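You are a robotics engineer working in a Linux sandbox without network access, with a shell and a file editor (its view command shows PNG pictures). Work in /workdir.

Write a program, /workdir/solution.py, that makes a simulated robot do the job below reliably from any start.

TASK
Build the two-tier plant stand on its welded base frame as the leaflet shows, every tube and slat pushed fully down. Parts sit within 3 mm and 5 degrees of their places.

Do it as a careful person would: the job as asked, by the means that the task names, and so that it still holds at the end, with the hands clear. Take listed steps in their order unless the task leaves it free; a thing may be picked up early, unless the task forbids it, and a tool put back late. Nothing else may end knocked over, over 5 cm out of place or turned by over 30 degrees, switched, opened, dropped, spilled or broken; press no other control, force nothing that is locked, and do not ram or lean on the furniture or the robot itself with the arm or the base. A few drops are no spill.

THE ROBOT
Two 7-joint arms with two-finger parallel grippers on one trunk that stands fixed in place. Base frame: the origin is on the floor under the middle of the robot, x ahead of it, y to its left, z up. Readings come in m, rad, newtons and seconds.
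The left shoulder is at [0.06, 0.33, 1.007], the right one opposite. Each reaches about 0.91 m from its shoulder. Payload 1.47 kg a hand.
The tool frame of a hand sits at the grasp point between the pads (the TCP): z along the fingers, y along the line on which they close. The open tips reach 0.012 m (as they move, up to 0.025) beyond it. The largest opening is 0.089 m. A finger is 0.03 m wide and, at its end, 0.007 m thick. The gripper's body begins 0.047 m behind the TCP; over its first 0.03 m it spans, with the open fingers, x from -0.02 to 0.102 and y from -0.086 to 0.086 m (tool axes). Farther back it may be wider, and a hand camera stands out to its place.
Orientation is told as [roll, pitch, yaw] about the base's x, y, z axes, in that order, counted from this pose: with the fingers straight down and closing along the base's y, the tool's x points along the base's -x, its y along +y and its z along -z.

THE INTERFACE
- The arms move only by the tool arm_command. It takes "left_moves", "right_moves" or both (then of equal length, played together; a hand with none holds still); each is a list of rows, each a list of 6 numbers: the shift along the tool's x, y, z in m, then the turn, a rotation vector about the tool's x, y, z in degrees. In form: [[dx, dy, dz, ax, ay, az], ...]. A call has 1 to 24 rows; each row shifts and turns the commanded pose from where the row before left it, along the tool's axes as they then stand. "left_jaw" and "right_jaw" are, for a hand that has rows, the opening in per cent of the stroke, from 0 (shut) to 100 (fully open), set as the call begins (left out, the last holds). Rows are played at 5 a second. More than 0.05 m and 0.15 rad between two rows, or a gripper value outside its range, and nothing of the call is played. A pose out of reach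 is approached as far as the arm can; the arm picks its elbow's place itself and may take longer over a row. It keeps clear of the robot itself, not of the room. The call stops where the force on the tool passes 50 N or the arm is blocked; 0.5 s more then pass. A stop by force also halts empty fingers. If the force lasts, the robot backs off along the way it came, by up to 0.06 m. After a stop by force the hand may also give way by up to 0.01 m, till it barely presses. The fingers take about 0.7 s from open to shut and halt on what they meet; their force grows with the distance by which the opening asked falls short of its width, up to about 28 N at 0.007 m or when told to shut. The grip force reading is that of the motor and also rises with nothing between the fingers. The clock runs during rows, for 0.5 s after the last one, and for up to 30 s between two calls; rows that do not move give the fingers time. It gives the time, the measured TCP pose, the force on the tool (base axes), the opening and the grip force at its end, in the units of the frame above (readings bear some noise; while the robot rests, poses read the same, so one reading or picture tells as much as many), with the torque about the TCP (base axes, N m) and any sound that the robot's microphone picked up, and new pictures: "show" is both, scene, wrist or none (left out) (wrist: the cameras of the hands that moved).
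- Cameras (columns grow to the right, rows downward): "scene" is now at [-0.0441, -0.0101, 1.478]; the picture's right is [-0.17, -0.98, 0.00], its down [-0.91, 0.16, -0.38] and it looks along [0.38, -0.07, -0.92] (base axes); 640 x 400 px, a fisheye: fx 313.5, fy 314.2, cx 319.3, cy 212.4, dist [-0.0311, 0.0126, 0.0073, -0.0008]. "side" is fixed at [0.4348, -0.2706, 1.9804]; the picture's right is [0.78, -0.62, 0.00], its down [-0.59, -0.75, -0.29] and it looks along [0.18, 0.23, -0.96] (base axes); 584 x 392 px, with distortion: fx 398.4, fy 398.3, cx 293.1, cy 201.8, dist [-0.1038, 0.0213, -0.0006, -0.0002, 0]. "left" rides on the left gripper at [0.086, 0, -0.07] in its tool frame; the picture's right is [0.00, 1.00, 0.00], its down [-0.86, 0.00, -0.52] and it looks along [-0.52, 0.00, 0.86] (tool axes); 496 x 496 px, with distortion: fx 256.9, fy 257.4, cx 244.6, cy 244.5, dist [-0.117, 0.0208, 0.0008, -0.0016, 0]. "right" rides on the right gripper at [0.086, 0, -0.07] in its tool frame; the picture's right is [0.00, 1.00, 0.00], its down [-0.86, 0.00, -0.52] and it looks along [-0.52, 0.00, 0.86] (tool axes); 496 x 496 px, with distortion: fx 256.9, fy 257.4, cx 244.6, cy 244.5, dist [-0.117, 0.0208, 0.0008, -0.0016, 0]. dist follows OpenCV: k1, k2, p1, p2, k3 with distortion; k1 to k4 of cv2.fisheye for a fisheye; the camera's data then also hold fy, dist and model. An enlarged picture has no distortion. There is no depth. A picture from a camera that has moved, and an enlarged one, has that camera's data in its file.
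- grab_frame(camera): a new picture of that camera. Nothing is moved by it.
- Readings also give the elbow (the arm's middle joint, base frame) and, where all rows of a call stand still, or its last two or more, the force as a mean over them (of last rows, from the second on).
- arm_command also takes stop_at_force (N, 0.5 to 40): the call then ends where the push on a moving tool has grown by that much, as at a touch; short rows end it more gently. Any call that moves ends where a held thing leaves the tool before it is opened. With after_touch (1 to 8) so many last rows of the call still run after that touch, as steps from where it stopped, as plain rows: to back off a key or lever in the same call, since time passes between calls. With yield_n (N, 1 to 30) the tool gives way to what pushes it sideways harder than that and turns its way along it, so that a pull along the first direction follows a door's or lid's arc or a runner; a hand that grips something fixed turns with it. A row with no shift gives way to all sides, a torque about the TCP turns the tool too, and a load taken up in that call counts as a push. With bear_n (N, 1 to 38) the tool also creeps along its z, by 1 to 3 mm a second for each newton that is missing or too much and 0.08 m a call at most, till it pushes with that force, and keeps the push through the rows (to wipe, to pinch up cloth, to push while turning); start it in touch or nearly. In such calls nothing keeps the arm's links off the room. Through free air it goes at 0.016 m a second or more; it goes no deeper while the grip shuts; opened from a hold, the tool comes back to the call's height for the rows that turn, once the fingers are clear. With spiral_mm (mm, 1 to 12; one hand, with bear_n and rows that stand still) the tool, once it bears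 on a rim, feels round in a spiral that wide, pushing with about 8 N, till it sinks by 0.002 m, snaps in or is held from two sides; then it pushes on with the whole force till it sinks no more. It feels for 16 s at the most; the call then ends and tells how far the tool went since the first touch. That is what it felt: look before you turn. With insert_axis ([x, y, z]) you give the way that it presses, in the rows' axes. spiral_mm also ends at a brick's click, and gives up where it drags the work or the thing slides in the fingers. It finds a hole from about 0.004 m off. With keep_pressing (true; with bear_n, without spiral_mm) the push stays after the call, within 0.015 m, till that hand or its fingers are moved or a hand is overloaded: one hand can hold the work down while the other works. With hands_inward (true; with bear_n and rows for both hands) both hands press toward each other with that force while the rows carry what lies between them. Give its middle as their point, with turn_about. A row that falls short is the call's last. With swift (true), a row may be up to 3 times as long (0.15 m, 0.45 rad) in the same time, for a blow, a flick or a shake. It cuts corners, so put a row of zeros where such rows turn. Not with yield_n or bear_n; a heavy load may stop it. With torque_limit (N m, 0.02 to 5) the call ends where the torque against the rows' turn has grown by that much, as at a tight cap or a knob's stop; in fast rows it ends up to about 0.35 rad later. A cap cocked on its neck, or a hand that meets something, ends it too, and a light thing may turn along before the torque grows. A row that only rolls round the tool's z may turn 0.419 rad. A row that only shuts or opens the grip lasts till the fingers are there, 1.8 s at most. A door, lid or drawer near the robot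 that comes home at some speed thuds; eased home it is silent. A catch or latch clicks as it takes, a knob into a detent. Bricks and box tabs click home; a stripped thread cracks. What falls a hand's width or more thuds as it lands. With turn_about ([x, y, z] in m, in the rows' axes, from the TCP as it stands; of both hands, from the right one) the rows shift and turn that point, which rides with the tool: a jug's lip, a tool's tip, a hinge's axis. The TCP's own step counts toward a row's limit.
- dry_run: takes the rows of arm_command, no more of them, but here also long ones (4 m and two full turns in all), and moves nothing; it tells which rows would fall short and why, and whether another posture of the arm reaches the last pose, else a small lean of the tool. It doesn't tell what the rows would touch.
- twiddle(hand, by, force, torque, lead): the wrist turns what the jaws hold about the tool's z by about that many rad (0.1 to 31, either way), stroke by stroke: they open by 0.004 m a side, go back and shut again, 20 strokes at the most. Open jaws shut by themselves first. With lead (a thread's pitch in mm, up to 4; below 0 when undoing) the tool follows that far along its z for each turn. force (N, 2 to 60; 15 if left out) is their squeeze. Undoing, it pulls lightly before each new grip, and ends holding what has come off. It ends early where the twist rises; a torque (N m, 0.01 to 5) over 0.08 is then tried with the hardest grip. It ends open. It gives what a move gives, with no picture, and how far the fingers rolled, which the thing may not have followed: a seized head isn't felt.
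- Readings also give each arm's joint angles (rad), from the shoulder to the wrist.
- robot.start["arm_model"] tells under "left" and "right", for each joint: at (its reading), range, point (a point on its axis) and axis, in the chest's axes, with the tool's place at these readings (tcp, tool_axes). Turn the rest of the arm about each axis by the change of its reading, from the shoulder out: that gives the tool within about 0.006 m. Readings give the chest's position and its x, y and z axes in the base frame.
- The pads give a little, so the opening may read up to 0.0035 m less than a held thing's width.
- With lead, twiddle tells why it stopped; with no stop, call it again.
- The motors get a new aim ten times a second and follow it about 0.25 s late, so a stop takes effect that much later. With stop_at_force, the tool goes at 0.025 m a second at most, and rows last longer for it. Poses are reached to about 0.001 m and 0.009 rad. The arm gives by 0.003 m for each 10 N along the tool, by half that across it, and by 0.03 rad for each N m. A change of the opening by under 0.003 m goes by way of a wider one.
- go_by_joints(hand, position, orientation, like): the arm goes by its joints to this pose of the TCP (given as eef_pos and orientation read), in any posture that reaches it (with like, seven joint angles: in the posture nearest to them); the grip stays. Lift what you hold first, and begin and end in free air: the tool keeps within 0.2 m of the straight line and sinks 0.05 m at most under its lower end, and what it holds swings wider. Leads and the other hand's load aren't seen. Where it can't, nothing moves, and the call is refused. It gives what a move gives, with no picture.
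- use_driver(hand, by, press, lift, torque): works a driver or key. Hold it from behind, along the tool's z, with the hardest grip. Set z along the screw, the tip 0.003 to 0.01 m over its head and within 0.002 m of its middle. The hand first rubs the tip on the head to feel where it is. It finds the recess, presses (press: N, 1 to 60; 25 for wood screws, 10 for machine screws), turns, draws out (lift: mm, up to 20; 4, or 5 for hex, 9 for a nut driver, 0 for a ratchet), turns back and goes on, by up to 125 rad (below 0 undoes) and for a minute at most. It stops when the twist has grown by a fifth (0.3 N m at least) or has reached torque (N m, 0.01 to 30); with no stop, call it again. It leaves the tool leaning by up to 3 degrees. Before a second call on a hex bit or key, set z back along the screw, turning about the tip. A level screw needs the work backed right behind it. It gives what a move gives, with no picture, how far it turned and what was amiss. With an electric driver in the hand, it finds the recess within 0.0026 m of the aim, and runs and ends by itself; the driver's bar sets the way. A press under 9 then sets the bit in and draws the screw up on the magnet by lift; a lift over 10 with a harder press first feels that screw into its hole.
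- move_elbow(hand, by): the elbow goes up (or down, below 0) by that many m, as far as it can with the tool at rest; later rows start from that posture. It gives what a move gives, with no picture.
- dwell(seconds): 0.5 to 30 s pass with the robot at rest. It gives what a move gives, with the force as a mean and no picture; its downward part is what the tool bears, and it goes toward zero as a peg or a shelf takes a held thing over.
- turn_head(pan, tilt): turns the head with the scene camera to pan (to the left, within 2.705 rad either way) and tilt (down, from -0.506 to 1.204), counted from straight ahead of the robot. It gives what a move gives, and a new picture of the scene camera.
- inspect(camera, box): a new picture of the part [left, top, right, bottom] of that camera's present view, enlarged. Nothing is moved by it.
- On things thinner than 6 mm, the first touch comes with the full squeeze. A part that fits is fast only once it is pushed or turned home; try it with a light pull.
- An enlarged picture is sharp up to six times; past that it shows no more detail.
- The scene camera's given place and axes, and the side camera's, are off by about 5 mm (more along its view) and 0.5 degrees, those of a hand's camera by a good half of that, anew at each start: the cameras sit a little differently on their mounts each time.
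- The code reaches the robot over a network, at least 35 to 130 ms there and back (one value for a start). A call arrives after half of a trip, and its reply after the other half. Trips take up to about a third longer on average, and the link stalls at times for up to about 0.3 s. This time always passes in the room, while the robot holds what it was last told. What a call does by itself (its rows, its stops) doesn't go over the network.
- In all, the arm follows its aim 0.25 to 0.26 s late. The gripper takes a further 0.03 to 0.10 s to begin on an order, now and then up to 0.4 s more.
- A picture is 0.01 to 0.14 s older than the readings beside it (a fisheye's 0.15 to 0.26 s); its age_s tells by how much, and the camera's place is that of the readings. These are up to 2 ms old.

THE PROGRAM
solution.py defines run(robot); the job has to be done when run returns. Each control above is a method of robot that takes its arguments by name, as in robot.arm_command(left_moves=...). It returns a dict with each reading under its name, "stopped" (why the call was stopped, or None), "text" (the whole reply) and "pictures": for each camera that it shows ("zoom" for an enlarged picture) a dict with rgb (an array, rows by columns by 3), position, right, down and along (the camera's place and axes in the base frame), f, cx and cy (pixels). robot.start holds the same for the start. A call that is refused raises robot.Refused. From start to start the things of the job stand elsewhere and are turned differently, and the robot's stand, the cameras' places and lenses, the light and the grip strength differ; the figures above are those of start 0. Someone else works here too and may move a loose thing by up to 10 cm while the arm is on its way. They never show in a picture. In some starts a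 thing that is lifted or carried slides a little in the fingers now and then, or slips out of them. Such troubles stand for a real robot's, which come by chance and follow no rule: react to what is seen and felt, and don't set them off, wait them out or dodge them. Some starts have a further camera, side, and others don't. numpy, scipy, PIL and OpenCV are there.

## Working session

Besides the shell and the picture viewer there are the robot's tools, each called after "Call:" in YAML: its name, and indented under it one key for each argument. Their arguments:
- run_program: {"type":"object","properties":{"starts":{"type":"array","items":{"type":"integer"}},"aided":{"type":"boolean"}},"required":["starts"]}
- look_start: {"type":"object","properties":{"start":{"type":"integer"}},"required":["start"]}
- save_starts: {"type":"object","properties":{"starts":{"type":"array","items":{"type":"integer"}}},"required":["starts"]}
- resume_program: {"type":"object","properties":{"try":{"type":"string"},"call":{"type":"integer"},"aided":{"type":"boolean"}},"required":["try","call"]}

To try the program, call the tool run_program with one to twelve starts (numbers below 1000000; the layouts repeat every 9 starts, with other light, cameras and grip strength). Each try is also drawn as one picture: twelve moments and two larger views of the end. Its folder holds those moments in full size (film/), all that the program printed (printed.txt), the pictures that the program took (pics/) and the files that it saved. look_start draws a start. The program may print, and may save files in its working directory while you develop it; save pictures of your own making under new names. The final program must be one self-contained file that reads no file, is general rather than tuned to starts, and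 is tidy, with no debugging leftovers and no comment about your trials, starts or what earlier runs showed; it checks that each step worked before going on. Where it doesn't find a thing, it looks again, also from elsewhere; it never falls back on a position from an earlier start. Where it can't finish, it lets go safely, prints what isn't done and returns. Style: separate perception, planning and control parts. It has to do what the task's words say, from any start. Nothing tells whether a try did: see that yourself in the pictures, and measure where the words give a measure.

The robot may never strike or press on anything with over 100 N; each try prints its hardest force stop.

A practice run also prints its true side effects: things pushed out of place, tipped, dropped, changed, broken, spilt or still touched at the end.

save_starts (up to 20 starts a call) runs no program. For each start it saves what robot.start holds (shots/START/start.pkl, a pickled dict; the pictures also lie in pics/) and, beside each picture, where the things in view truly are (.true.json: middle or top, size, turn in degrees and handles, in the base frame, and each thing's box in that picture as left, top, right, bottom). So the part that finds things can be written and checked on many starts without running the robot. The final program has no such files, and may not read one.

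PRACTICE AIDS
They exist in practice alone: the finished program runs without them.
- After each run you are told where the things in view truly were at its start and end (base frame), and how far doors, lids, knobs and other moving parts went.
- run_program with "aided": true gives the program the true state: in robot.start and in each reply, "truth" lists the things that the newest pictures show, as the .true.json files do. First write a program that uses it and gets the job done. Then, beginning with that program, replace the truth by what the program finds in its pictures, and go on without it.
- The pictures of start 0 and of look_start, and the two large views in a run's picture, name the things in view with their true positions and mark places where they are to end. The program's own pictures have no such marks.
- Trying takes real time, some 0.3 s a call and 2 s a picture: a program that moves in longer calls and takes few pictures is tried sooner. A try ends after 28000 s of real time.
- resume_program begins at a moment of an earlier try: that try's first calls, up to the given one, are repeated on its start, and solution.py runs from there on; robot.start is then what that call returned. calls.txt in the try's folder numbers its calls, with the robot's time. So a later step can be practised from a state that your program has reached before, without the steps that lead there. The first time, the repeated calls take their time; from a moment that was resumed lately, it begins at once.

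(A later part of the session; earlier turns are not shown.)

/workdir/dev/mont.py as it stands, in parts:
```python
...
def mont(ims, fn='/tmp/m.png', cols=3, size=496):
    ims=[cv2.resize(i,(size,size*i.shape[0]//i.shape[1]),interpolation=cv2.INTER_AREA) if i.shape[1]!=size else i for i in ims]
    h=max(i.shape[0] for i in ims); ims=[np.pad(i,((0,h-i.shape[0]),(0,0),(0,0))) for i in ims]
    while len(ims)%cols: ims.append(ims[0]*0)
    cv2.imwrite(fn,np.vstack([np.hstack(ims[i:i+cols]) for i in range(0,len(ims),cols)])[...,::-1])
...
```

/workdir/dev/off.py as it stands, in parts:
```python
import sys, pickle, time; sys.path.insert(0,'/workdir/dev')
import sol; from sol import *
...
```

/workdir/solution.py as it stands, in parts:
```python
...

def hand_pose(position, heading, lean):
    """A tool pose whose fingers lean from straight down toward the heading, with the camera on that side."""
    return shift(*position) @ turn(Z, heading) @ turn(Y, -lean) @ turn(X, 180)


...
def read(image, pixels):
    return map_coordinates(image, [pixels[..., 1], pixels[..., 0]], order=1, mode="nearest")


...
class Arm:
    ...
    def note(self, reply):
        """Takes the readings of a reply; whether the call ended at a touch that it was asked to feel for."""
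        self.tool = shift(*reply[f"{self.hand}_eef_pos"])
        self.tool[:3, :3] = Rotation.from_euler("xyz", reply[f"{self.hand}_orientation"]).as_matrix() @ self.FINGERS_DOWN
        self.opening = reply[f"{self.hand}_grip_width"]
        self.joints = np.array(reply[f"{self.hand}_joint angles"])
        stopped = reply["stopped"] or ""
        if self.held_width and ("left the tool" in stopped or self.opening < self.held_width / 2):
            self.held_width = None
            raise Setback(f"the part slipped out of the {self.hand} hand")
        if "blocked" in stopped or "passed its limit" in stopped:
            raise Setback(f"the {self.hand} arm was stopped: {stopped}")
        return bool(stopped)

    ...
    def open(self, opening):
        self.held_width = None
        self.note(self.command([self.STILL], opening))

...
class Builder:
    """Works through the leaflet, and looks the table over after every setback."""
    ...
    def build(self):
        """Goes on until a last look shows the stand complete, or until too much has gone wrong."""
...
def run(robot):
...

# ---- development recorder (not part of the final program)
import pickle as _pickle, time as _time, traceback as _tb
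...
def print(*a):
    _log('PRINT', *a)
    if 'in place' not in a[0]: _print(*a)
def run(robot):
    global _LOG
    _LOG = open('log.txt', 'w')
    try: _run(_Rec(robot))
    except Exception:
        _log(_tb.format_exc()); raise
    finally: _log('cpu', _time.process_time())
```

```bash
cd /workdir && grep -v '^                 ' runs/007_start5/log.txt | grep -v 'placed? lower\|ident upright True' | cut -c1-230 | sed -n 22,120p; tail -5 runs/007_start2/log.txt | cut -c1-200; grep -n "stop_at_force': 25" runs/007_start2/log.txt
```

```text
 103  173.5 MOVE ('left', 'slat', array([693.1, 316.3, 747.2]), (0, 30, 0), np.float64(0.046), '->', 'lower slat 3', (-90, 30, 0), 0.3) 0.3s
 116  190.5   inhand slat [ 0.2 -0.1  0.3  0.1 -0.2 -0. ] q0.94 m0.00 [0.6 0.5 0.4]
 121  198.6   inhand slat [ 0.8  1.1 -0.3 -0.1 -0.2 -0.1] q0.94 m0.00 [0.7 0.7 0.6]
 121  198.6   stand True [657.   1.   0.]
 126  205.0   reply arm_command {'stop_at_force': 12} stopped in row 9 (left hand): the force on the tool changed by as much as was asked; the c [] [0.3, -1.1, 0.2] [-0.3, -0.2, 0.3]
 126  205.0   seat True [ 0.5 -0.3 -0.1 -0.1  0.   0.1]
 130  209.6   stand True [657.2   1.   -0. ]
 130  209.6 PRINT lower slat 3 is in place
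 130  209.6 MOVE ('right', 'upright', array([ 622.2, -210.4,  807.6]), (2, 38, 0), np.float64(0.036), '->', 'upright 1', (0, 38, 0), 0.2) 0.4s
 133  216.3   swing right True [ 0.8 -0.1 -0.5  2.2 -0.4  0.5  0.5] [ 0.3  0.1 -0.1  2.3 -0.9  0.1  1. ]
 143  230.3   inhand upright [-6.9 -0.3  3.9 -0.   0.9 -0.1] q0.64 m0.24 [1.6 1.6 0.5]
 148  239.2   inhand upright [-37.3   0.   29.7   0.1 -14.   -0.1] q0.66 m0.21 [1.  1.  0.9]
 148  239.2   stand True [658.2  -0.2  -0. ]
 154  250.1   seat True [ 0.1  0.1 -8.9  0.2  0.2  0.1]
 158  254.8   stand True [658.4   0.2   0.1]
 158  254.8   placed? upright 1 [-1.9 -0.8  0.2  1.9 -3.8 -0.1] q0.00 m0.33 e6.5
 158  254.8 PRINT upright 1 is in place
 158  254.8 MOVE ('right', 'upright', array([ 674.3, -208. ,  807.5]), (4, 30, 0), np.float64(0.036), '->', 'upright 2', (0, 30, 0), 0.0) 0.2s
 162  260.2 PRINT setback: the upright isn't where it was
 192  303.3   stand True [657.6   0.7   0.1]
 192  303.3   placed? upright 1 [-1.8 -1.   0.  -0.7  1.8 -0. ] q0.00 m0.90 e4.1
 192  303.3   ident upright False [682.   28.4 753.4  -0.4   0.4  85.8] -> [682.   28.4 753.4  -0.4   0.4  85.8] q0.00
 192  303.3   ident upright False [640.5  31.9 728.7   1.9  -2.   86.5] -> [640.5  31.9 728.7   1.9  -2.   86.5] q0.00
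 192  303.3   ident upright False [636.4 -21.1 755.8  -6.9   7.   88.7] -> [636.4 -21.1 755.8  -6.9   7.   88.7] q0.00
 192  303.3 STOCK True 18.0s frame [657.6   0.7 740.2   0.    0.    0.1] holder [ 745.7 -236.4    2.5] seated 3 
 192  303.3 MOVE ('right', 'upright', array([ 625.1, -274.1,  807.7]), (2, 38, 0), np.float64(0.036), '->', 'upright 1', (0, 38, 0), 0.2) 0.1s
 206  340.5   inhand upright [-3.7 -0.1  3.5  0.   0.9  0. ] q0.88 m0.00 [0.9 0.7 0.2]
 211  351.2   inhand upright [-31.1  -0.   18.9  -0.1 -14.9   0.1] q0.58 m0.22 [1.  0.9 0.8]
 211  351.2   stand True [658.   -0.2   0.1]
 217  360.6   seat True [ 1.7  0.1 -7.2  0.1 -0.2 -0.3]
 221  365.2   stand False [658.   -0.2   0.1]
 221  365.2   placed? upright 1 [-1.4 -0.6  1.1  1.5 -3.1 -0.2] q0.00 m0.51 e5.2
 221  365.2 PRINT setback: upright 1 doesn't look seated
 250  405.0   stand True [657.7   0.6   0.1]
 250  405.0   placed? upright 1 [-2.1  1.5  4.5  1.7 -1.  -0. ] q0.17 m0.80 e5.7
 250  405.0   ident upright False [ 710.8 -141.4  760.5   24.1  -34.2   67.3] -> [ 698.  -151.4  776.9   13.6  -13.6   67.3] q0.84
 250  405.0   ident upright False [ 693.5 -272.9  822.1  113.7    1.4 -138.1] -> [ 694.2 -271.4  807.6 -106.3   -0.6  145. ] q0.78
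 250  405.0   ident upright False [637.1  28.2 764.4   0.3  -0.3  86.7] -> [637.1  28.2 764.4   0.3  -0.3  86.7] q0.00
 250  405.0   ident upright False [684.5  23.4 757.   -3.9   4.   88.9] -> [684.5  23.4 757.   -3.9   4.   88.9] q0.00
 250  405.0   ident upright False [637.  -67.2 757.  -27.6  32.7  76.8] -> [639.3 -50.3 743.    5.   55.8  61.5] q0.31
 250  405.0 STOCK True 28.6s frame [657.7   0.6 740.2   0.    0.    0.1] holder [ 745.6 -236.6    2.6] seated 3 
 250  405.0 MOVE ('right', 'upright', array([ 694.2, -271.4,  807.6]), (0, 21, 0), np.float64(0.036), '->', 'upright 1', (0, 38, 0), 0.2) 0.1s
 264  453.6   inhand upright [-14.8  -0.9  15.7   0.2  13.5   0. ] q0.57 m0.30 [2.9 2.1 1.2]
 269  462.6   inhand upright [ -5.7   0.6  13.5  -0.1 -14.   -0.1] q0.75 m0.00 [3.2 4.  0.2]
 269  462.6   stand True [657.9   0.4   0.1]
 275  471.5   seat True [-0.4 -1.  -6.9 -0.3  0.1 -0.2]
 279  476.1   stand True [658.1   0.3   0.1]
 279  476.1   placed? upright 3 [0. 0. 0. 0. 0. 0.] q0.00 m0.75 e0.0
 279  476.1 PRINT setback: upright 3 doesn't look seated
 308  516.6   stand True [657.5   1.    0. ]
 308  516.6   placed? upright 3 [ 0.8  0.  -0.  -0.3 -1.4 -0.1] q0.00 m0.80 e2.2
 308  516.6   ident upright False [681.6  26.5 749.5  -3.2   3.6  84.2] -> [681.6  26.5 749.5  -3.2   3.6  84.2] q0.00
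 308  516.6   ident upright False [638.3   0.8 749.5 -21.3  23.2  83.1] -> [639.6   3.8 750.4   0.6  42.3  75.7] q0.14
 308  516.6   ident upright False [636.9 -51.1 723.1  -0.7   0.6  91.8] -> [636.9 -51.1 723.1  -0.7   0.6  91.8] q0.00
 308  516.6 STOCK True 34.8s frame [657.5   1.  740.2   0.    0.    0. ] holder [ 745.7 -236.7    2.5] seated 3 
 308  516.6 MOVE ('right', 'upright', array([ 698. , -151.4,  776.8]), (68, 4, -3), np.float64(0.036), '->', 'upright 1', (0, 75, 0), 1.43) 0.2s
 311  549.8 REFUSED go_by_joints it found no way there; nothing moved
 311  549.8   swing right False [-0.  -0.4 -0.1  2.4  0.1  0.5 -0.1] [ 0.2  0.9  0.1  1.  -0.   1.3 -0.9]
 312  553.1   reply arm_command {}  ['right hand out of reach, approached as far as the arm can: row 11 (row 11: the arm is stretched; short by 0.003 m and 0.017 rad)'] [1.0, -1.0, -0.4] [0.0, -0.1, 0.2]
 323  568.1   inhand upright [-1.3  0.2  0.5  0.   0.1  0. ] q0.82 m0.09 [0.4 0.7 0.3]
 328  577.2   inhand upright [ 1.6  0.3  0.3 -0.1  0.4 -0. ] q0.65 m0.16 [0.4 0.6 0.5]
 328  577.2   stand False [657.5   1.    0. ]
 328  577.2   seat False [ 1.8 44.1 38.1  0.4 -0.5 -0. ]
 334  587.5 PRINT setback: the upright was put down, to be taken anew
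 363  628.8   stand True [657.7   0.8   0. ]
 363  628.8   ident upright False [667.4 242.3 794.    0.8  88.8  -0.8] -> [676.5 242.  799.3   0.7  89.9  -0.6] q0.98
 363  628.8   ident upright False [684.7  30.9 755.1   0.2  -0.2  86.8] -> [684.7  30.9 755.1   0.2  -0.2  86.8] q0.00
 363  628.8   ident upright False [645.1  84.1 796.4   1.8  -0.1 174.6] -> [650.2  83.8 789.    0.5   6.6 171.9] q0.77
 363  628.8 STOCK True 32.4s frame [657.7   0.8 740.2   0.    0.    0. ] holder [ 745.6 -236.4    2.6] seated 3 
 363  628.8 MOVE ('left', 'upright', array([650.2,  83.8, 789. ]), (178, 52, -4), np.float64(0.026), '->', 'upright 1', (-90, 38, 0), 0.73) 0.3s
 364  664.2   swing left True [ 0.9  0.3 -0.4  1.7  2.5 -0.3  1. ] [ 1.5  0.8 -1.   2.   2.5  0.2  1.5]
 372  675.9   reply arm_command {'stop_at_force': 5} stopped in row 8 (left hand): the force on the tool changed by as much as was asked; the c [] [-0.1, 0.3, -0.2] [0.0, 0.2, -0.5]
 375  680.1   inhand upright [ 0. -0. -0. -0. -0.  0.] q0.00 m0.00 [3.  3.  2.5]
 377  683.1 REFUSED go_by_joints it found no way there; nothing moved
 377  683.1   swing left False [ 1.2  0.4 -0.8  1.9  2.5 -0.1  1.2] [-0.1  0.9  0.5  1.1  0.3  1.1 -1.6]
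 378  685.9   reply arm_command {}  ['left hand out of reach, approached as far as the arm can: row 10 (row 10: the arm is stretched; short by 0.004 m and 0.07 rad)'] [-0.5, -0.3, -1.3] [-0.3, 1.2, -0.1]
 379  687.4   reply arm_command {}  ['left hand out of reach, approached as far as the arm can: row 1 (row 1: the arm is stretched; short by 0.006 m and 0.105 rad)'] [0.9, 0.2, -1.7] [-0.1, -1.2, 0.0]
 379  687.4 PRINT setback: the left hand fell short of its goal
 380  692.2   reply arm_command {'stop_at_force': 5} stopped in row 21 (left hand): the force on the tool changed by as much as was asked; the  [] [0.1, -0.6, -1.0] [-0.3, -0.8, -0.4]
 383  697.7   reply arm_command {}  ['left hand out of reach, approached as far as the arm can: row 2 (row 2: the arm is stretched; short by 0.007 m and 0.0 rad)'] [0.7, 0.2, -0.5] [0.9, 1.0, 0.9]
 409  734.6   stand True [657.6   0.6   0. ]
 409  734.6   ident upright False [681.1  27.3 755.1   0.3  -0.3  85. ] -> [681.1  27.3 755.1   0.3  -0.3  85. ] q0.00
 409  734.6   ident upright False [638.7  19.4 761.5  -1.9   2.   87.2] -> [637.8  24.7 761.2  -2.4   1.8  87.4] q0.00
 409  734.6   ident upright False [696.  130.2 759.7  57.4  -4.3 162.1] -> [ 701.4  124.1  748.9  -55.3  -28.9 -167. ] q0.23
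 409  734.6 STOCK True 36.3s frame [657.6   0.6 740.2   0.    0.    0. ] holder [ 745.6 -236.6    2.5] seated 3 
 409  734.6 MOVE ('left', 'upright', array([676.6, 241.6, 799.1]), (-1, 30, 0), np.float64(0.036), '->', 'upright 1', (0, 30, 0), 0.0) 0.2s
 423  783.9   inhand upright [-0.3 -0.4  0.1  0.3  0.1  0.1] q0.80 m0.00 [1.5 1.2 0.5]
 427  789.9   inhand upright [-1.8  0.2  1.1  0.   0.5  0. ] q0.92 m0.00 [0.9 0.7 0.2]
 427  789.9   stand True [657.3   0.8   0. ]
 433  798.9   seat True [-0.9  0.1 -3.1 -0.   0.1  0. ]
 437  804.4   stand True [657.4   0.6  -0. ]
 437  804.4   placed? upright 1 [-0.1 -0.  -0.8  0.  -0.4  0.1] q0.00 m0.46 e1.0
 437  804.4 PRINT upright 1 is in place
 437  804.4 MOVE ('left', 'upright', array([728.8, 152.7, 750.2]), (164, 30, 0), np.float64(0.036), '->', 'upright 2', (0, 60, 0), 1.05) 0.2s
 445  818.1   reply arm_command {'stop_at_force': 5} stopped in row 5 (left hand): the force on the tool changed by as much as was asked; the c [] [0.8, 0.0, 1.1] [-0.2, -0.2, -0.1]
 445  818.1 PRINT setback: the fingers met something beside the upright
 474  862.8   stand True [657.7   0.7   0.1]
 474  862.8   placed? upright 1 [-0.4 -0.6 -0.7 -0.1  0.2  0.3] q0.87 m0.07 e1.2
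 474  862.8 STOCK True 10.5s frame [657.7   0.7 740.2   0.    0.    0.1] holder [ 745.7 -236.4    2.6] seated 4 
 546  881.3   placed? lower slat 2 [-0.2  0.3 -0.8 -0.1 -0.4  0. ] q0.76 m0.12 e1.0
 546  881.3   placed? lower slat 1 [ 0.5  0.5 -1.1  0.   1.2 -0.1] q0.75 m0.11 e1.3
 546  881.3 STOCK True 8.0s frame [662.1   1.2 740.6   0.    0.    0.1] holder [ 686.7 -240.8   -1.3] seated 13 
 549  893.8 PRINT the plant stand is built
 549  893.8 cpu 80.117132811
182: 517  837.2   reply arm_command {'stop_at_force': 25} stopped in row 9 (left hand): the force on the tool changed by as much as was asked; the c [] [-2.2, 0.6, 0.5] [-0.7, 0.1, 0.1]
```

```bash
cd /workdir && ls runs/007_start5/pics | head -12; head -12 runs/007_start5/calls.txt | cut -c1-250; cat dev/mont.py
```

```text
000_left.json
000_left.png
000_right.json
000_right.png
000_scene.json
000_scene.png
000_side.json
000_side.png
007_left.json
007_left.png
011_left.json
011_left.png
1 3.7 s go_by_joints
2 7.3 s go_by_joints
3 8.4 s arm_command
4 9.4 s arm_command
5 10.8 s arm_command
6 11.8 s arm_command
7 13.7 s go_by_joints
8 15.3 s arm_command
9 17.0 s arm_command
10 18.1 s arm_command
11 20.0 s go_by_joints
12 21.0 s arm_command
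import numpy as np, cv2
def mont(ims, fn='/tmp/m.png', cols=3, size=496):
    ims=[cv2.resize(i,(size,size*i.shape[0]//i.shape[1]),interpolation=cv2.INTER_AREA) if i.shape[1]!=size else i for i in ims]
    h=max(i.shape[0] for i in ims); ims=[np.pad(i,((0,h-i.shape[0]),(0,0),(0,0))) for i in ims]
    while len(ims)%cols: ims.append(ims[0]*0)
    cv2.imwrite(fn,np.vstack([np.hstack(ims[i:i+cols]) for i in range(0,len(ims),cols)])[...,::-1])
def P(r): return list(r['pictures'].values())[0]
```

```bash
cd /workdir && cat > dev/rp.py <<'EOF'
"""Offline access to a recorded try: R=Run('007_start5'); R.reply(n), R.img(n), R.replay(until) -> builder"""
import sys, pickle, glob, types, os, time; sys.path.insert(0,'/workdir/dev')
import numpy as np, cv2
from mont import mont
np.set_printoptions(precision=2,suppress=True,linewidth=190)
class Stop(BaseException): pass
class Refused(Exception): pass
class Run:
    def __init__(s,name):
        s.dir=glob.glob('/workdir/runs/'+name)[0]; s.rec=[]
        with open(s.dir+'/rec.pkl','rb') as f:
            while True:
                try: s.rec.append(pickle.load(f))
                except EOFError: break
        # picture files in order
        s.files={}; per={}
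        for fn in sorted(glob.glob(s.dir+'/pics/*.png'),key=lambda f:int(os.path.basename(f).split('_')[0])):
            per.setdefault(os.path.basename(fn)[:-4].split('_',1)[1],[]).append(fn)
        for n,(nm,kw,r) in enumerate(s.rec):
            if isinstance(r,dict):
                for cam in r['pictures']:
                    if per.get(cam): s.files[n,cam]=per[cam].pop(0)
    def pics(s,a=0,b=10**9): return [n for n,c in s.files if a<=n<=b and n]
    def img(s,n,cam=None):
        fn=[f for (m,c),f in s.files.items() if m==n and cam in (None,c)][0]
        return cv2.imread(fn)[...,::-1].copy()
    def reply(s,n):
        r=s.rec[n][2]
        if not isinstance(r,dict): return r
        return dict(r,pictures={c:dict(p,rgb=s.img(n,c)) for c,p in r['pictures'].items()})
    def truth(s,n): return s.rec[n][2].get('truth')
    def module(s,src=None):
        text=open(src or s.dir+'/solution.py').read().split('# ---- development recorder')[0]
        m=types.ModuleType('m'); exec(compile(text,'m','exec'),m.__dict__); return m
    def replay(s,until,src=None,hook=None):
        """Runs the try's program on the recorded replies; stops before call until+1. Returns module, builder, frames."""
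        m=s.module(src); run=s
        class Robot:
            start=run.reply(0); n=0
            def __getattr__(r,name):
                def call(**kw):
                    if Robot.n>=until:
                        f=sys._getframe(); Robot.frames={}
                        while f: Robot.frames.setdefault(f.f_code.co_name,dict(f.f_locals)); f=f.f_back
                        raise Stop
                    Robot.n+=1; nm,kw0,rep=run.rec[Robot.n]
                    assert nm==name,(Robot.n,nm,name)
                    if isinstance(rep,str): raise Refused(rep)
                    return run.reply(Robot.n)
                return call
        Robot.Refused=Refused
        if hook: hook(m,Robot)
        b=m.Builder(Robot()); m.print=lambda *a:None
        try: b.build()
        except Stop: pass
        return m,b,getattr(Robot,'frames',None)
    def calls(s,a,b):
        for n in range(a,b+1):
            nm,kw,r=s.rec[n]
            if not isinstance(r,dict): print(n,nm,'REFUSED'); continue
            h=kw.get('hand') or ('left' if 'left_moves' in kw else 'right')
            print(n,nm[:3],h[0],len(kw.get(h+'_moves',[])),{k:(round(v,1) if isinstance(v,float) else v) for k,v in kw.items() if not k.endswith('moves') and k not in('hand','position','orientation','like')},np.round(np.array(r[h+'_eef_pos'])*1000,1),np.round(np.degrees(r[h+'_orientation']),1),'w%.1f'%(r[h+'_grip_width']*1000),r[h+'_force'],(r['stopped'] or '')[:60], 't%.0f'%r['time'])
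EOF
cat > /tmp/b.py <<'EOF'
import sys; sys.path.insert(0,'/workdir/dev')
from rp import *
R=Run('007_start5'); print(R.pics(130,280))
R.calls(133,162)
mont([R.img(n) for n in R.pics(130,222) if n<163 or n>195][:9],cols=3)
EOF
python /tmp/b.py
```

```text
[130, 136, 143, 148, 158, 162, 168, 171, 174, 177, 183, 186, 189, 192, 198, 206, 211, 221, 227, 230, 233, 236, 241, 244, 247, 250, 256, 264, 269, 279]
133 go_ r 0 {} [ 612.3 -211.3 1060.6] [  -0.1   37.9 -178.1] w0.2 [0.1, -0.1, 0.3]  t216
134 arm r 6 {} [ 613.7 -211.1  909. ] [  -0.1   37.9 -178. ] w0.2 [-0.9, 0.2, -0.2]  t218
135 arm r 1 {'right_jaw': 40.4} [ 613.5 -211.   908.8] [  -0.1   37.8 -178. ] w35.9 [-0.6, 0.4, -0.5]  t219
136 arm r 2 {'show': 'wrist'} [ 613.5 -211.   908.9] [  -0.1   37.8 -178. ] w35.9 [-0.1, -0.6, 0.3]  t220
137 arm r 6 {'stop_at_force': 6} [ 609.6 -210.6  883.1] [  -0.2   38.3 -177.6] w35.9 [-0.9, -0.5, 0.4]  t222
138 arm r 1 {'stop_at_force': 6} [ 611.4 -210.4  884.4] [   0.5   37.9 -177.2] w35.9 [0.2, -0.4, 0.8]  t223
139 arm r 1 {'stop_at_force': 6} [ 611.8 -211.1  883.7] [  -0.2   37.8 -177.6] w35.9 [0.3, 0.0, -0.8]  t224
140 arm r 7 {'stop_at_force': 5} [ 611.6 -212.   848.6] [  -0.2   38.3 -177.6] w35.9 [0.1, 0.2, 0.3]  t226
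141 arm r 1 {'right_jaw': 0.0} [ 611.4 -211.7  848.7] [  -0.3   38.3 -177.6] w20.1 [-0.9, 0.7, 0.5]  t227
142 arm r 8 {'stop_at_force': 20} [ 612.6 -212.   884.3] [  -0.3   38.2 -177.6] w20.1 [-0.3, -0.1, -1.7]  t229
143 arm r 2 {'show': 'wrist'} [ 612.3 -211.6  883.6] [  -0.2   38.2 -177.6] w20.1 [-0.3, 0.2, -0.6]  t230
144 arm r 3 {} [ 612.3 -210.9  943.7] [  -0.2   38.2 -177.6] w20.1 [0.1, -0.7, -2.1]  t232
145 go_ r 0 {} [730.3 145.8 944.8] [  0.1  37.7 179.8] w20.1 [-0.5, -0.1, -1.4]  t236
146 arm r 1 {} [728.9 145.8 924.7] [   0.1   37.3 -179.6] w20.1 [0.0, -0.3, -0.8]  t237
147 arm r 4 {'stop_at_force': 6} [730.6 145.5 907.2] [ -0.3  37.4 179.5] w20.1 [0.3, 0.6, -1.5]  t238
148 arm r 2 {'show': 'wrist'} [730.7 145.4 907.3] [ -0.3  37.4 179.5] w20.1 [0.9, 0.4, -1.4]  t239
149 arm r 7 {} [729.9 101.6 954.9] [   0.3   51.8 -179.7] w20.1 [0.3, 0.0, -2.1]  t243
150 arm r 2 {'stop_at_force': 6} [731.1  98.8 948.7] [ -0.5  51.5 179.6] w20.1 [0.2, -0.4, -1.7]  t244
151 arm r 1 {'stop_at_force': 6} [731.3  99.8 947.7] [ -0.5  51.5 179.1] w20.1 [-0.7, -0.3, -1.5]  t244
152 arm r 1 {'stop_at_force': 6} [730.3  99.8 948.4] [   0.4   51.5 -179.8] w20.1 [0.7, 0.2, -1.4]  t245
153 arm r 1 {'stop_at_force': 6} [731.9  98.4 949.1] [   0.3   51.5 -179.8] w20.1 [-0.1, -0.4, -0.9]  t246
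154 arm r 13 {'stop_at_force': 12} [730.4 100.4 911.4] [ -0.4  51.3 179.6] w20.1 [-0.2, 0.6, -1.2]  t250
155 arm r 1 {'right_jaw': 33.7} [730.4 100.1 911.9] [ -0.4  51.4 179.6] w29.9 [-0.1, -0.3, 0.4]  t251
156 arm r 4 {} [730.5  99.8 932.3] [ -0.4  51.3 179.6] w29.9 [0.4, -0.5, 0.6]  t252
157 arm r 3 {} [729.9  99.  981.8] [ -0.5  51.3 179.6] w29.9 [-0.1, 1.0, 0.1]  t254
158 arm r 2 {'show': 'wrist'} [730.1  98.7 982. ] [ -0.4  51.3 179.6] w29.9 [0.1, -0.3, 0.0]  t255
159 go_ r 0 {} [ 665.3 -208.3  982. ] [  -0.1   30.  -176.3] w29.9 [0.0, -0.9, 0.0]  t257
160 arm r 3 {} [ 665.7 -209.7  907.4] [   0.    29.9 -176.3] w29.9 [-0.1, 0.9, -0.4]  t258
161 arm r 1 {'right_jaw': 40.4} [ 665.9 -210.   907.3] [   0.    29.9 -176.8] w35.6 [-0.3, 0.0, -0.4]  t259
162 arm r 2 {'show': 'wrist'} [ 665.8 -210.   907.4] [   0.    29.9 -176.8] w35.6 [0.0, 0.4, 0.6]  t260
```

View /tmp/m.png

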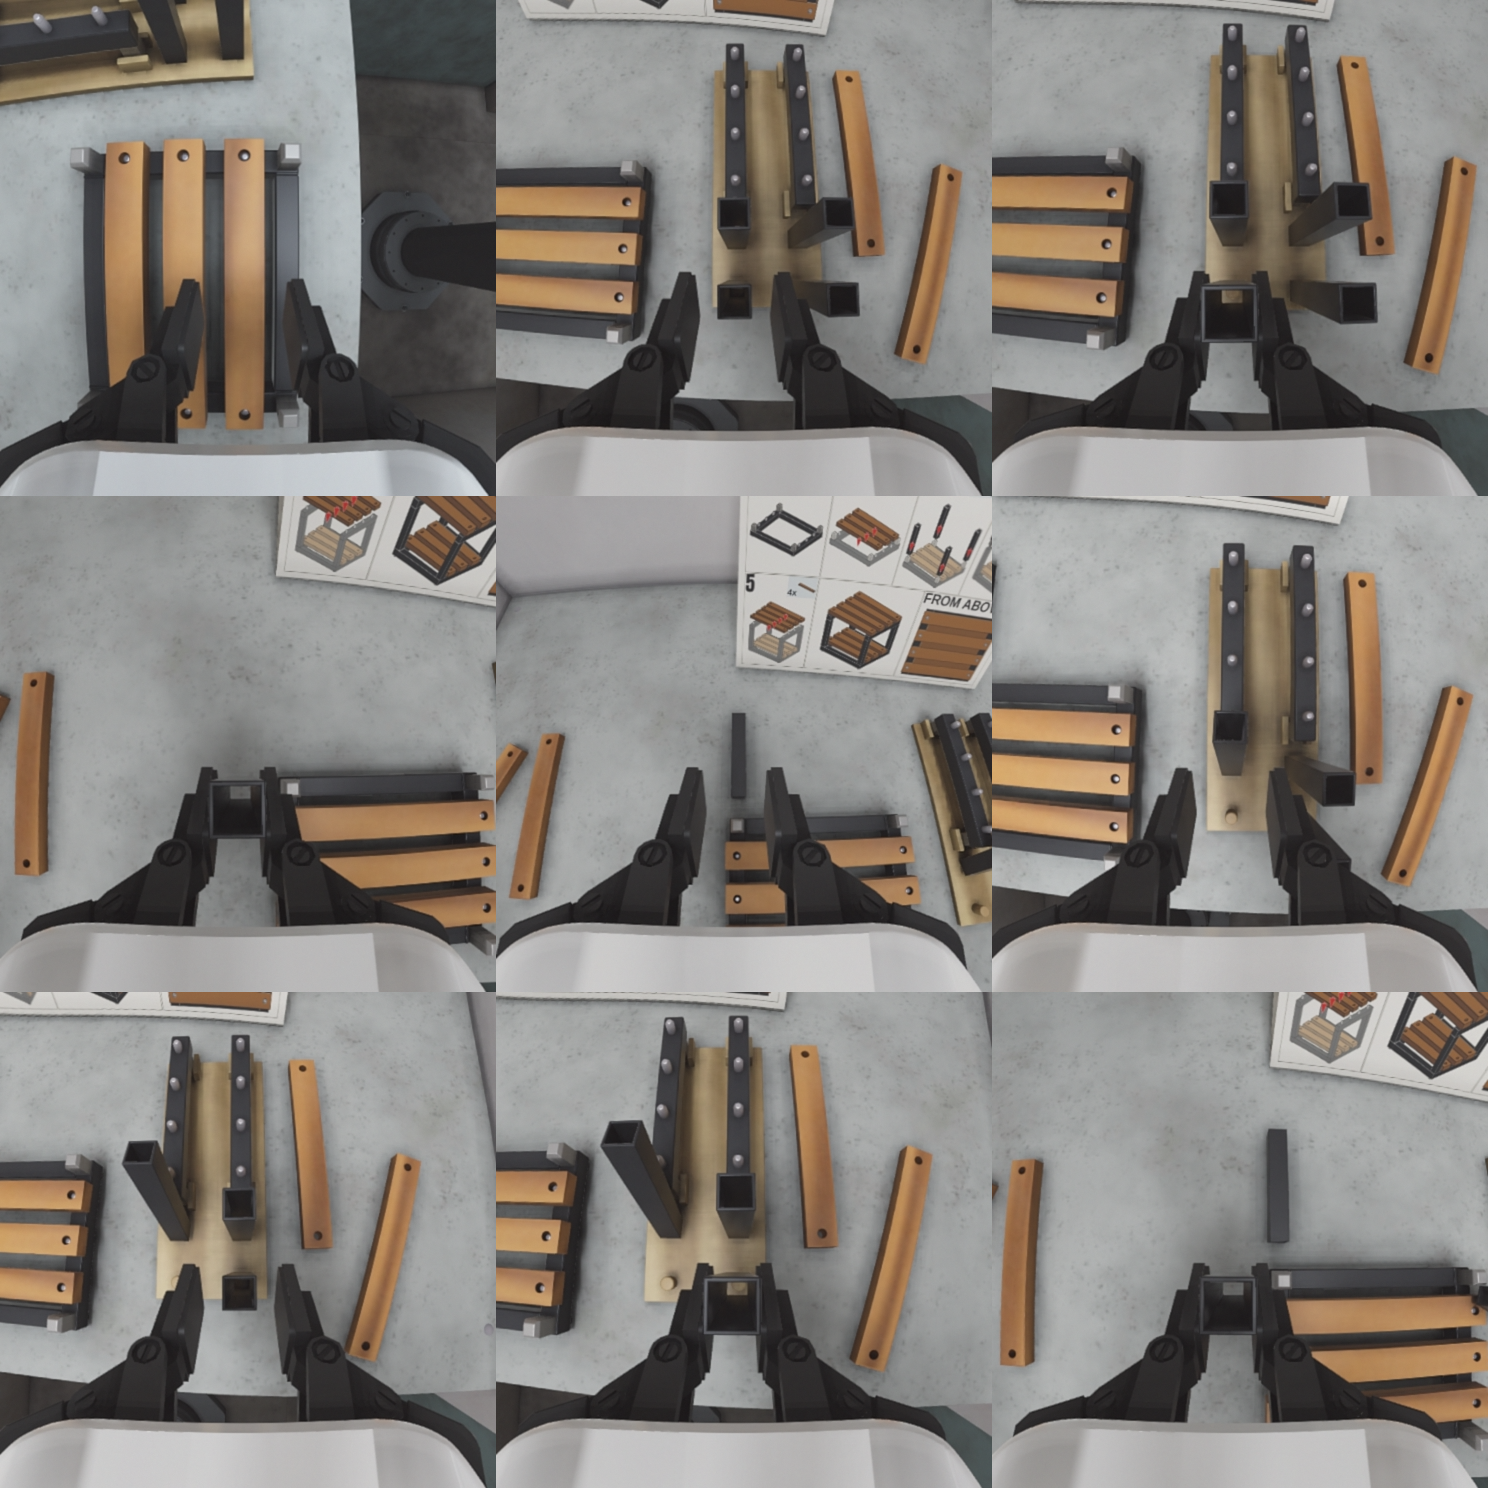

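```bash
cd /workdir && cat > /tmp/b.py <<'EOF'
import sys; sys.path.insert(0,'/workdir/dev')
from rp import *
R=Run('007_start2'); print(R.pics(80,110),R.pics(218,243))
R.calls(86,106); print(); R.calls(514,519); print();R.calls(294,299)
R0=Run('007_start0'); print(); R0.calls(540,545); R0.calls(246,249)
mont([R.img(n) for n in [67]+R.pics(85,100)[:3]+R.pics(222,240)[:3]]+[R0.img(429),R0.img(425)],cols=3)
EOF
python /tmp/b.py
```

```text
[81, 86, 94, 99] [218, 223, 231, 236]
86 arm l 2 {'show': 'wrist'} [749.5 244.8 831.5] [ -0.2  29.8 178.4] w46.0 [0.1, -0.4, 0.1]  t148
87 arm l 6 {'stop_at_force': 6} [749.6 245.9 805.2] [ -0.8  30.2 178.2] w46.0 [0.2, 0.2, 0.3]  t150
88 arm l 1 {'stop_at_force': 6} [749.1 245.1 805.7] [ -0.2  29.6 178.4] w46.0 [-0.3, -0.5, 0.0]  t150
89 arm l 1 {'stop_at_force': 6} [750.4 246.5 806.1] [ -0.2  30.2 178.5] w46.0 [0.5, 1.0, 0.4]  t151
90 arm l 1 {'stop_at_force': 6} [750.5 245.1 806.6] [ -0.2  29.7 178.5] w46.0 [-0.3, 0.2, -0.3]  t152
91 arm l 8 {'stop_at_force': 5} [748.8 246.2 770.8] [ -0.2  29.7 178.5] w46.0 [-0.1, 1.1, 0.6]  t154
92 arm l 1 {'left_jaw': 0.0} [748.9 246.3 771. ] [ -0.2  29.7 178.5] w30.0 [0.0, 0.0, 0.0]  t156
93 arm l 8 {'stop_at_force': 20} [748.5 246.4 805.7] [ -0.2  29.7 178.5] w30.0 [-0.1, 0.1, -0.3]  t158
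94 arm l 2 {'show': 'wrist'} [748.7 246.4 805.8] [ -0.2  29.8 178.5] w30.0 [-0.8, -0.4, -0.4]  t159
95 arm l 2 {} [749.8 245.5 855.8] [ -0.2  29.8 178.4] w30.0 [0.1, -0.2, 0.0]  t161
96 arm l 14 {} [657.2   7.7 852.9] [-0.1 30.  90.5] w30.0 [-0.7, 0.2, -1.0]  t164
97 arm l 1 {} [659.    7.6 835.3] [-0.1 29.7 90. ] w30.0 [-0.7, 0.5, -0.8]  t165
98 arm l 4 {'stop_at_force': 6} [657.5   8.9 819.6] [ 0.  29.6 90.1] w30.0 [0.8, -0.2, -0.2]  t167
99 arm l 2 {'show': 'wrist'} [657.5   8.6 820. ] [-0.1 29.6 90. ] w30.0 [-0.1, 0.0, -0.3]  t168
100 arm l 1 {} [656.9   7.2 839.1] [ 0.  29.6 90. ] w30.0 [-0.3, 0.8, -1.6]  t170
101 arm l 15 {} [675.3 239.8 840.5] [  -0.2   29.8 -179.8] w30.0 [0.2, -0.1, 0.1]  t174
102 arm l 2 {} [674.5 241.8 796.4] [  0.2  29.6 180. ] w30.0 [0.3, -0.2, -0.3]  t175
103 arm l 7 {'stop_at_force': 5} [673.9 239.5 771.1] [  0.2  29.7 180. ] w30.0 [0.0, 0.1, 0.0]  t177
104 arm l 1 {'left_jaw': 44.9} [673.7 239.4 770.8] [  0.1  29.7 180. ] w39.7 [0.8, -0.2, -0.1]  t178
105 arm l 4 {} [673.7 239.2 790.2] [  0.1  29.7 179.9] w39.7 [0.4, -0.7, 0.9]  t179
106 arm l 3 {} [672.1 238.7 839.4] [  0.1  29.7 180. ] w39.7 [-0.7, 0.1, 0.0]  t181

514 arm l 8 {} [492.5   2.3 803.9] [ -0.4  59.6 179.8] w39.9 [-0.2, -0.3, 0.4]  t831
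515 arm l 1 {'left_jaw': 67.4} [492.5   2.4 804. ] [   0.6   59.6 -179.3] w59.9 [-0.5, 0.0, -0.5]  t832
516 arm l 11 {'stop_at_force': 6} [524.6   0.9 765.9] [ -0.3  60.1 179.9] w59.9 [-0.4, -0.4, 0.5]  t835
517 arm l 23 {'stop_at_force': 25} [549.3   1.2 766.5] [ -0.6  60.2 179.6] w59.4 [-2.2, 0.6, 0.5] stopped in row 9 (left hand): the force on the tool changed  t837
518 arm l 5 {} [509.8   2.4 766.4] [ -0.5  60.3 179.2] w59.4 [-0.7, 0.7, 0.7]  t839
519 arm l 9 {} [ 511.1    1.5 1029.2] [ -0.5  60.2 179.2] w59.4 [0.6, 0.1, 0.7]  t841

294 arm r 2 {'stop_at_force': 6} [733.7 -98.3 896.3] [   0.3   29.4 -179.7] w20.0 [-0.6, 0.4, -1.9]  t486
295 arm r 1 {'stop_at_force': 6} [732.8 -98.1 896.3] [   0.2   29.3 -179.2] w20.0 [-0.3, 0.5, -1.6]  t487
296 arm r 1 {'stop_at_force': 6} [732.7 -98.5 895.4] [  -0.3   29.8 -180. ] w20.0 [0.2, 0.4, -1.9]  t487
297 arm r 1 {'stop_at_force': 6} [733.  -98.1 897.1] [   0.    29.3 -179.4] w20.0 [0.9, 0.1, -1.0]  t488
298 arm r 13 {'stop_at_force': 12} [732.6 -98.6 864.4] [   0.    29.2 -179.5] w20.0 [-5.7, -0.8, 5.7]  t492
299 arm r 1 {'right_jaw': 33.7} [732.6 -98.7 864.5] [   0.    29.2 -179.6] w29.5 [-1.2, 0.5, 0.0]  t493

540 arm l 8 {} [491.7  -1.2 804.9] [   0.7   60.  -178.9] w40.0 [-0.1, 0.1, 0.7]  t879
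541 arm l 1 {'left_jaw': 67.4} [491.5  -0.8 804.6] [   0.6   59.9 -179. ] w60.0 [-0.7, -0.2, 0.2]  t881
542 arm l 11 {'stop_at_force': 6} [523.4  -1.4 763.6] [ -0.1  60.  179.8] w60.0 [-1.6, 1.2, 1.8]  t883
543 arm l 23 {'stop_at_force': 25} [562.1  -5.5 764.1] [   0.1   60.  -180. ] w59.3 [0.1, 0.1, -0.5] stopped in row 12 (left hand): the force on the tool changed t886
544 arm l 4 {} [522.9  -6.  763.8] [   0.1   60.  -180. ] w59.3 [0.1, -0.4, 0.4]  t888
545 arm l 9 {} [ 520.1   -4.5 1031.4] [  0.   60.  179.9] w59.3 [0.9, 0.2, -0.1]  t890
246 arm l 1 {'stop_at_force': 6} [728.7 102.4 895. ] [  -0.3   29.2 -180. ] w20.1 [0.2, 0.4, -1.9]  t391
247 arm l 1 {'stop_at_force': 6} [727.1 101.3 894.2] [  -0.2   29.7 -180. ] w20.1 [-0.1, 0.2, -1.1]  t392
248 arm l 12 {'stop_at_force': 12} [727.6 101.1 863.4] [  -0.1   29.5 -179.9] w20.1 [-5.6, 0.8, 4.5]  t395
249 arm l 1 {'left_jaw': 33.7} [727.5 101.  863.4] [  -0.1   29.6 -179.9] w30.7 [0.0, -0.4, -0.3]  t397
```

View /tmp/m.png

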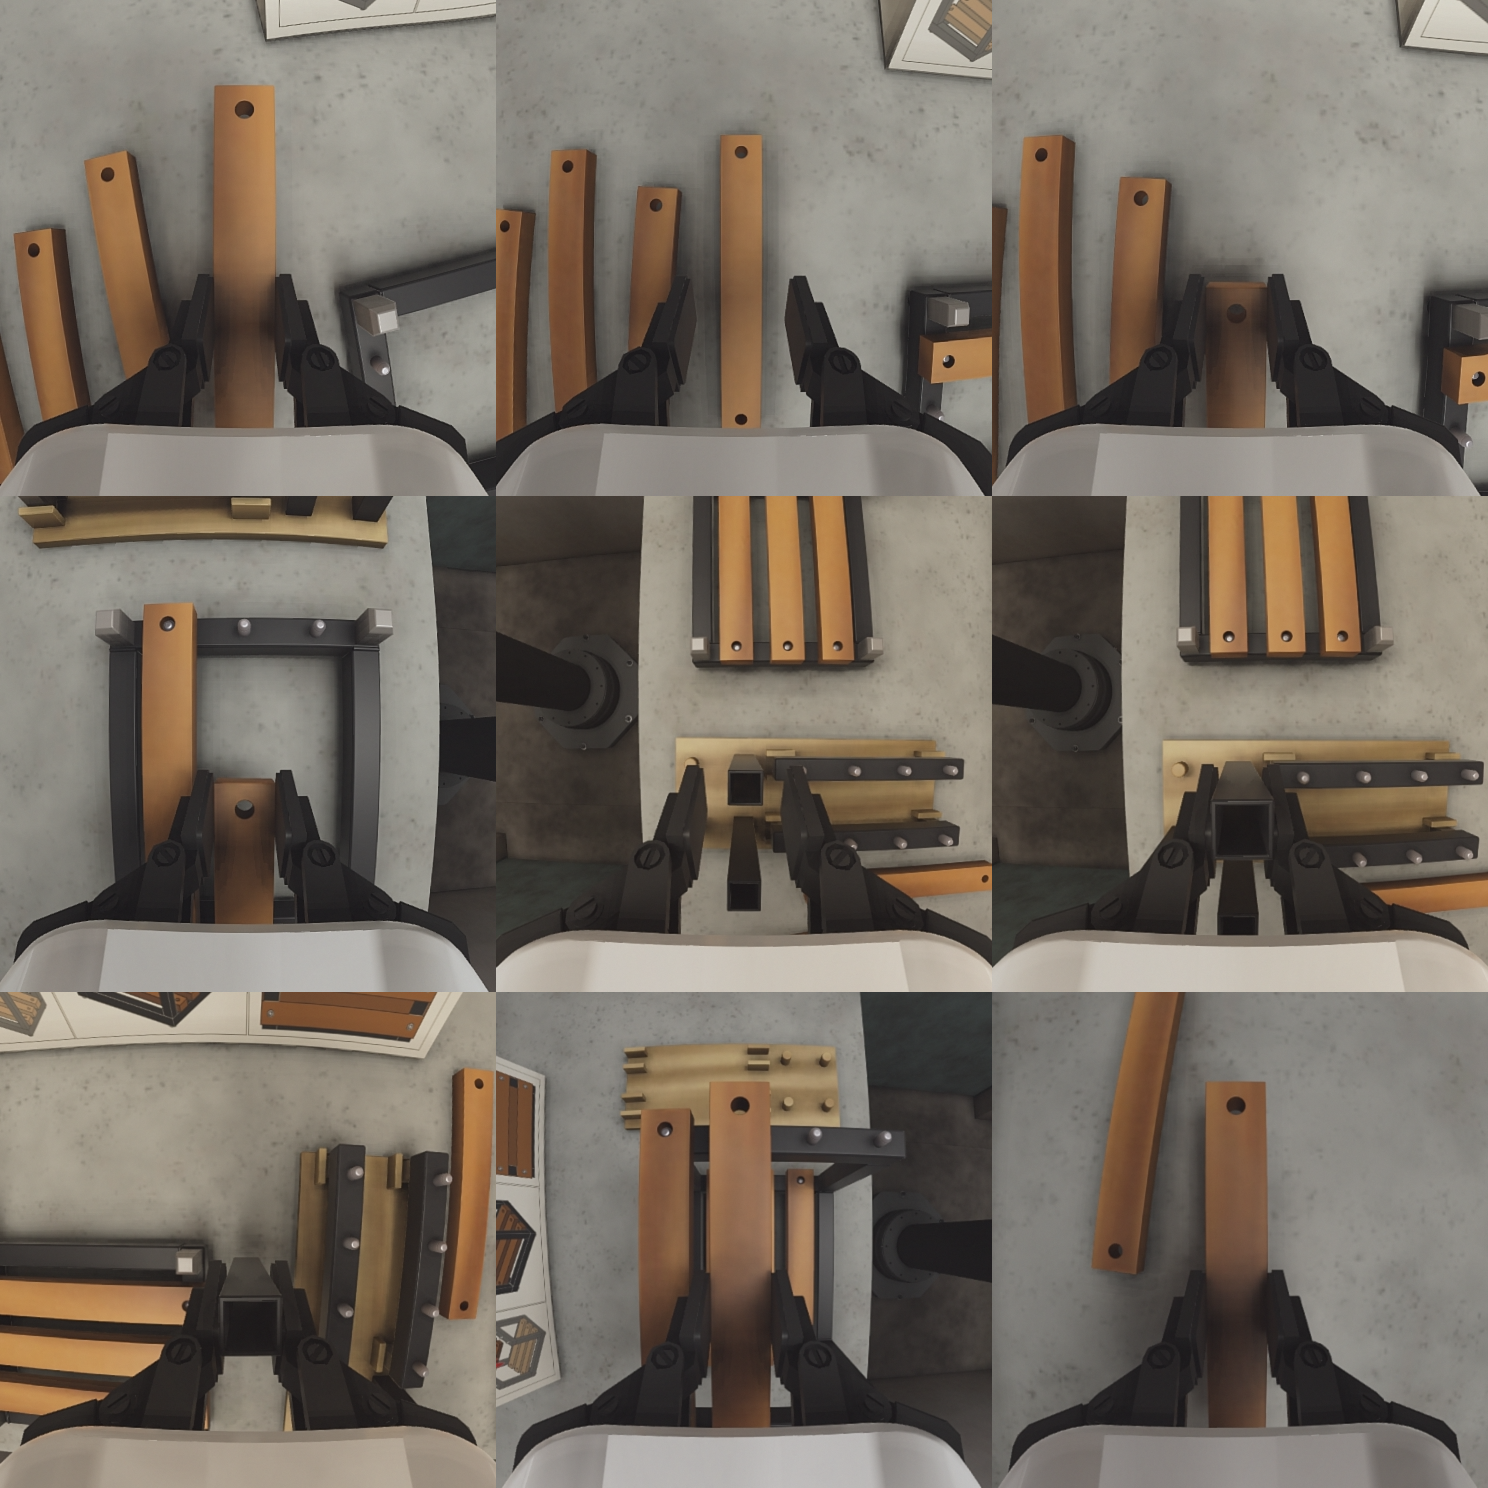

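```bash
cd /workdir && cat > /tmp/b.py <<'EOF'
import sys; sys.path.insert(0,'/workdir/dev')
from rp import *
R=Run('007_start2')
print(R.truth(94)[0]); print([ (n,R.truth(n) is not None and len(R.truth(n))) for n in range(84,100)])
for n in (86,87,88,89,90,91,92,93,94): print(n,[t.get('centre') for t in R.truth(n) or [] if t['name']=='wooden slat'])
print(R.rec[94][2]['text'])
EOF
python /tmp/b.py
```

```text
{'name': 'upright tube', 'centre': [0.565, -0.207, 0.808], 'size': [0.02, 0.02, 0.12], 'yaw': -91.0, 'tilt': 0, 'foot_top_z': [0.748, 0.868]}
[(84, 16), (85, 16), (86, 16), (87, 16), (88, 16), (89, 16), (90, 16), (91, 16), (92, 16), (93, 16), (94, 16), (95, 16), (96, 16), (97, 16), (98, 16), (99, 16)]
86 [[0.703, 0.002, 0.771], [0.753, 0.245, 0.747], [0.717, 0.315, 0.747], [0.75, 0.379, 0.747], [0.707, 0.446, 0.747], [0.795, -0.345, 0.747], [0.644, -0.426, 0.747]]
87 [[0.703, 0.002, 0.771], [0.654, 0.251, 0.747], [0.717, 0.315, 0.747], [0.75, 0.379, 0.747], [0.707, 0.446, 0.747], [0.795, -0.345, 0.747], [0.644, -0.426, 0.747]]
88 [[0.703, 0.002, 0.771], [0.654, 0.251, 0.747], [0.717, 0.315, 0.747], [0.75, 0.379, 0.747], [0.707, 0.446, 0.747], [0.795, -0.345, 0.747], [0.644, -0.426, 0.747]]
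89 [[0.703, 0.002, 0.771], [0.654, 0.251, 0.747], [0.717, 0.315, 0.747], [0.75, 0.379, 0.747], [0.707, 0.446, 0.747], [0.795, -0.345, 0.747], [0.644, -0.426, 0.747]]
90 [[0.703, 0.002, 0.771], [0.654, 0.251, 0.747], [0.717, 0.315, 0.747], [0.75, 0.379, 0.747], [0.707, 0.446, 0.747], [0.795, -0.345, 0.747], [0.644, -0.426, 0.747]]
91 [[0.703, 0.002, 0.771], [0.654, 0.251, 0.747], [0.717, 0.315, 0.747], [0.75, 0.379, 0.747], [0.707, 0.446, 0.747], [0.795, -0.345, 0.747], [0.644, -0.426, 0.747]]
92 [[0.703, 0.002, 0.771], [0.654, 0.249, 0.748], [0.717, 0.315, 0.747], [0.75, 0.379, 0.747], [0.707, 0.446, 0.747], [0.795, -0.345, 0.747], [0.644, -0.426, 0.747]]
93 [[0.703, 0.002, 0.771], [0.653, 0.249, 0.782], [0.717, 0.315, 0.747], [0.75, 0.379, 0.747], [0.707, 0.446, 0.747], [0.795, -0.345, 0.747], [0.644, -0.426, 0.747]]
94 [[0.703, 0.002, 0.771], [0.654, 0.249, 0.782], [0.717, 0.315, 0.747], [0.75, 0.379, 0.747], [0.707, 0.446, 0.747], [0.795, -0.345, 0.747], [0.644, -0.426, 0.747]]
time: 158.9
left_eef_pos: [0.7487, 0.2464, 0.8058]
left_orientation: [-0.004, 0.52, 3.115]
left_force: [-0.8, -0.4, -0.4]
left_mean force: [-0.13, -0.01, -0.56]
left_moment: [0.0, -0.07, -0.02]
left_grip_width: 0.03
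left_finger_force: 28.3
left_joint angles: [0.208, 0.7, -0.093, 1.756, -0.035, 0.173, 0.161]
left_elbow: [0.2846, 0.2863, 1.199]
right_eef_pos: [0.54, -0.3701, 1.0613]
right_orientation: [-0.002, 0.609, -3.142]
right_force: [0.2, 0.7, 1.5]
right_mean force: [0.12, 0.18, 0.24]
right_moment: [-0.02, 0.0, 0.01]
right_grip_width: 0.0001
right_finger_force: 19.1
right_joint angles: [-0.019, -0.396, -0.073, 2.409, 0.058, 0.52, -0.138]
right_elbow: [-0.0036, -0.3328, 1.2965]
left joints allow a turn about the tool's z of: [4.014, -3.665]
chest position: [-0.0001, -0.0, 1.0071]
chest axes: [[1.0, 0.0, 0.0], [0.0, 1.0, 0.0], [0.0, 0.0, 1.0]]
head pan, tilt: [-0.075, 0.84]
```

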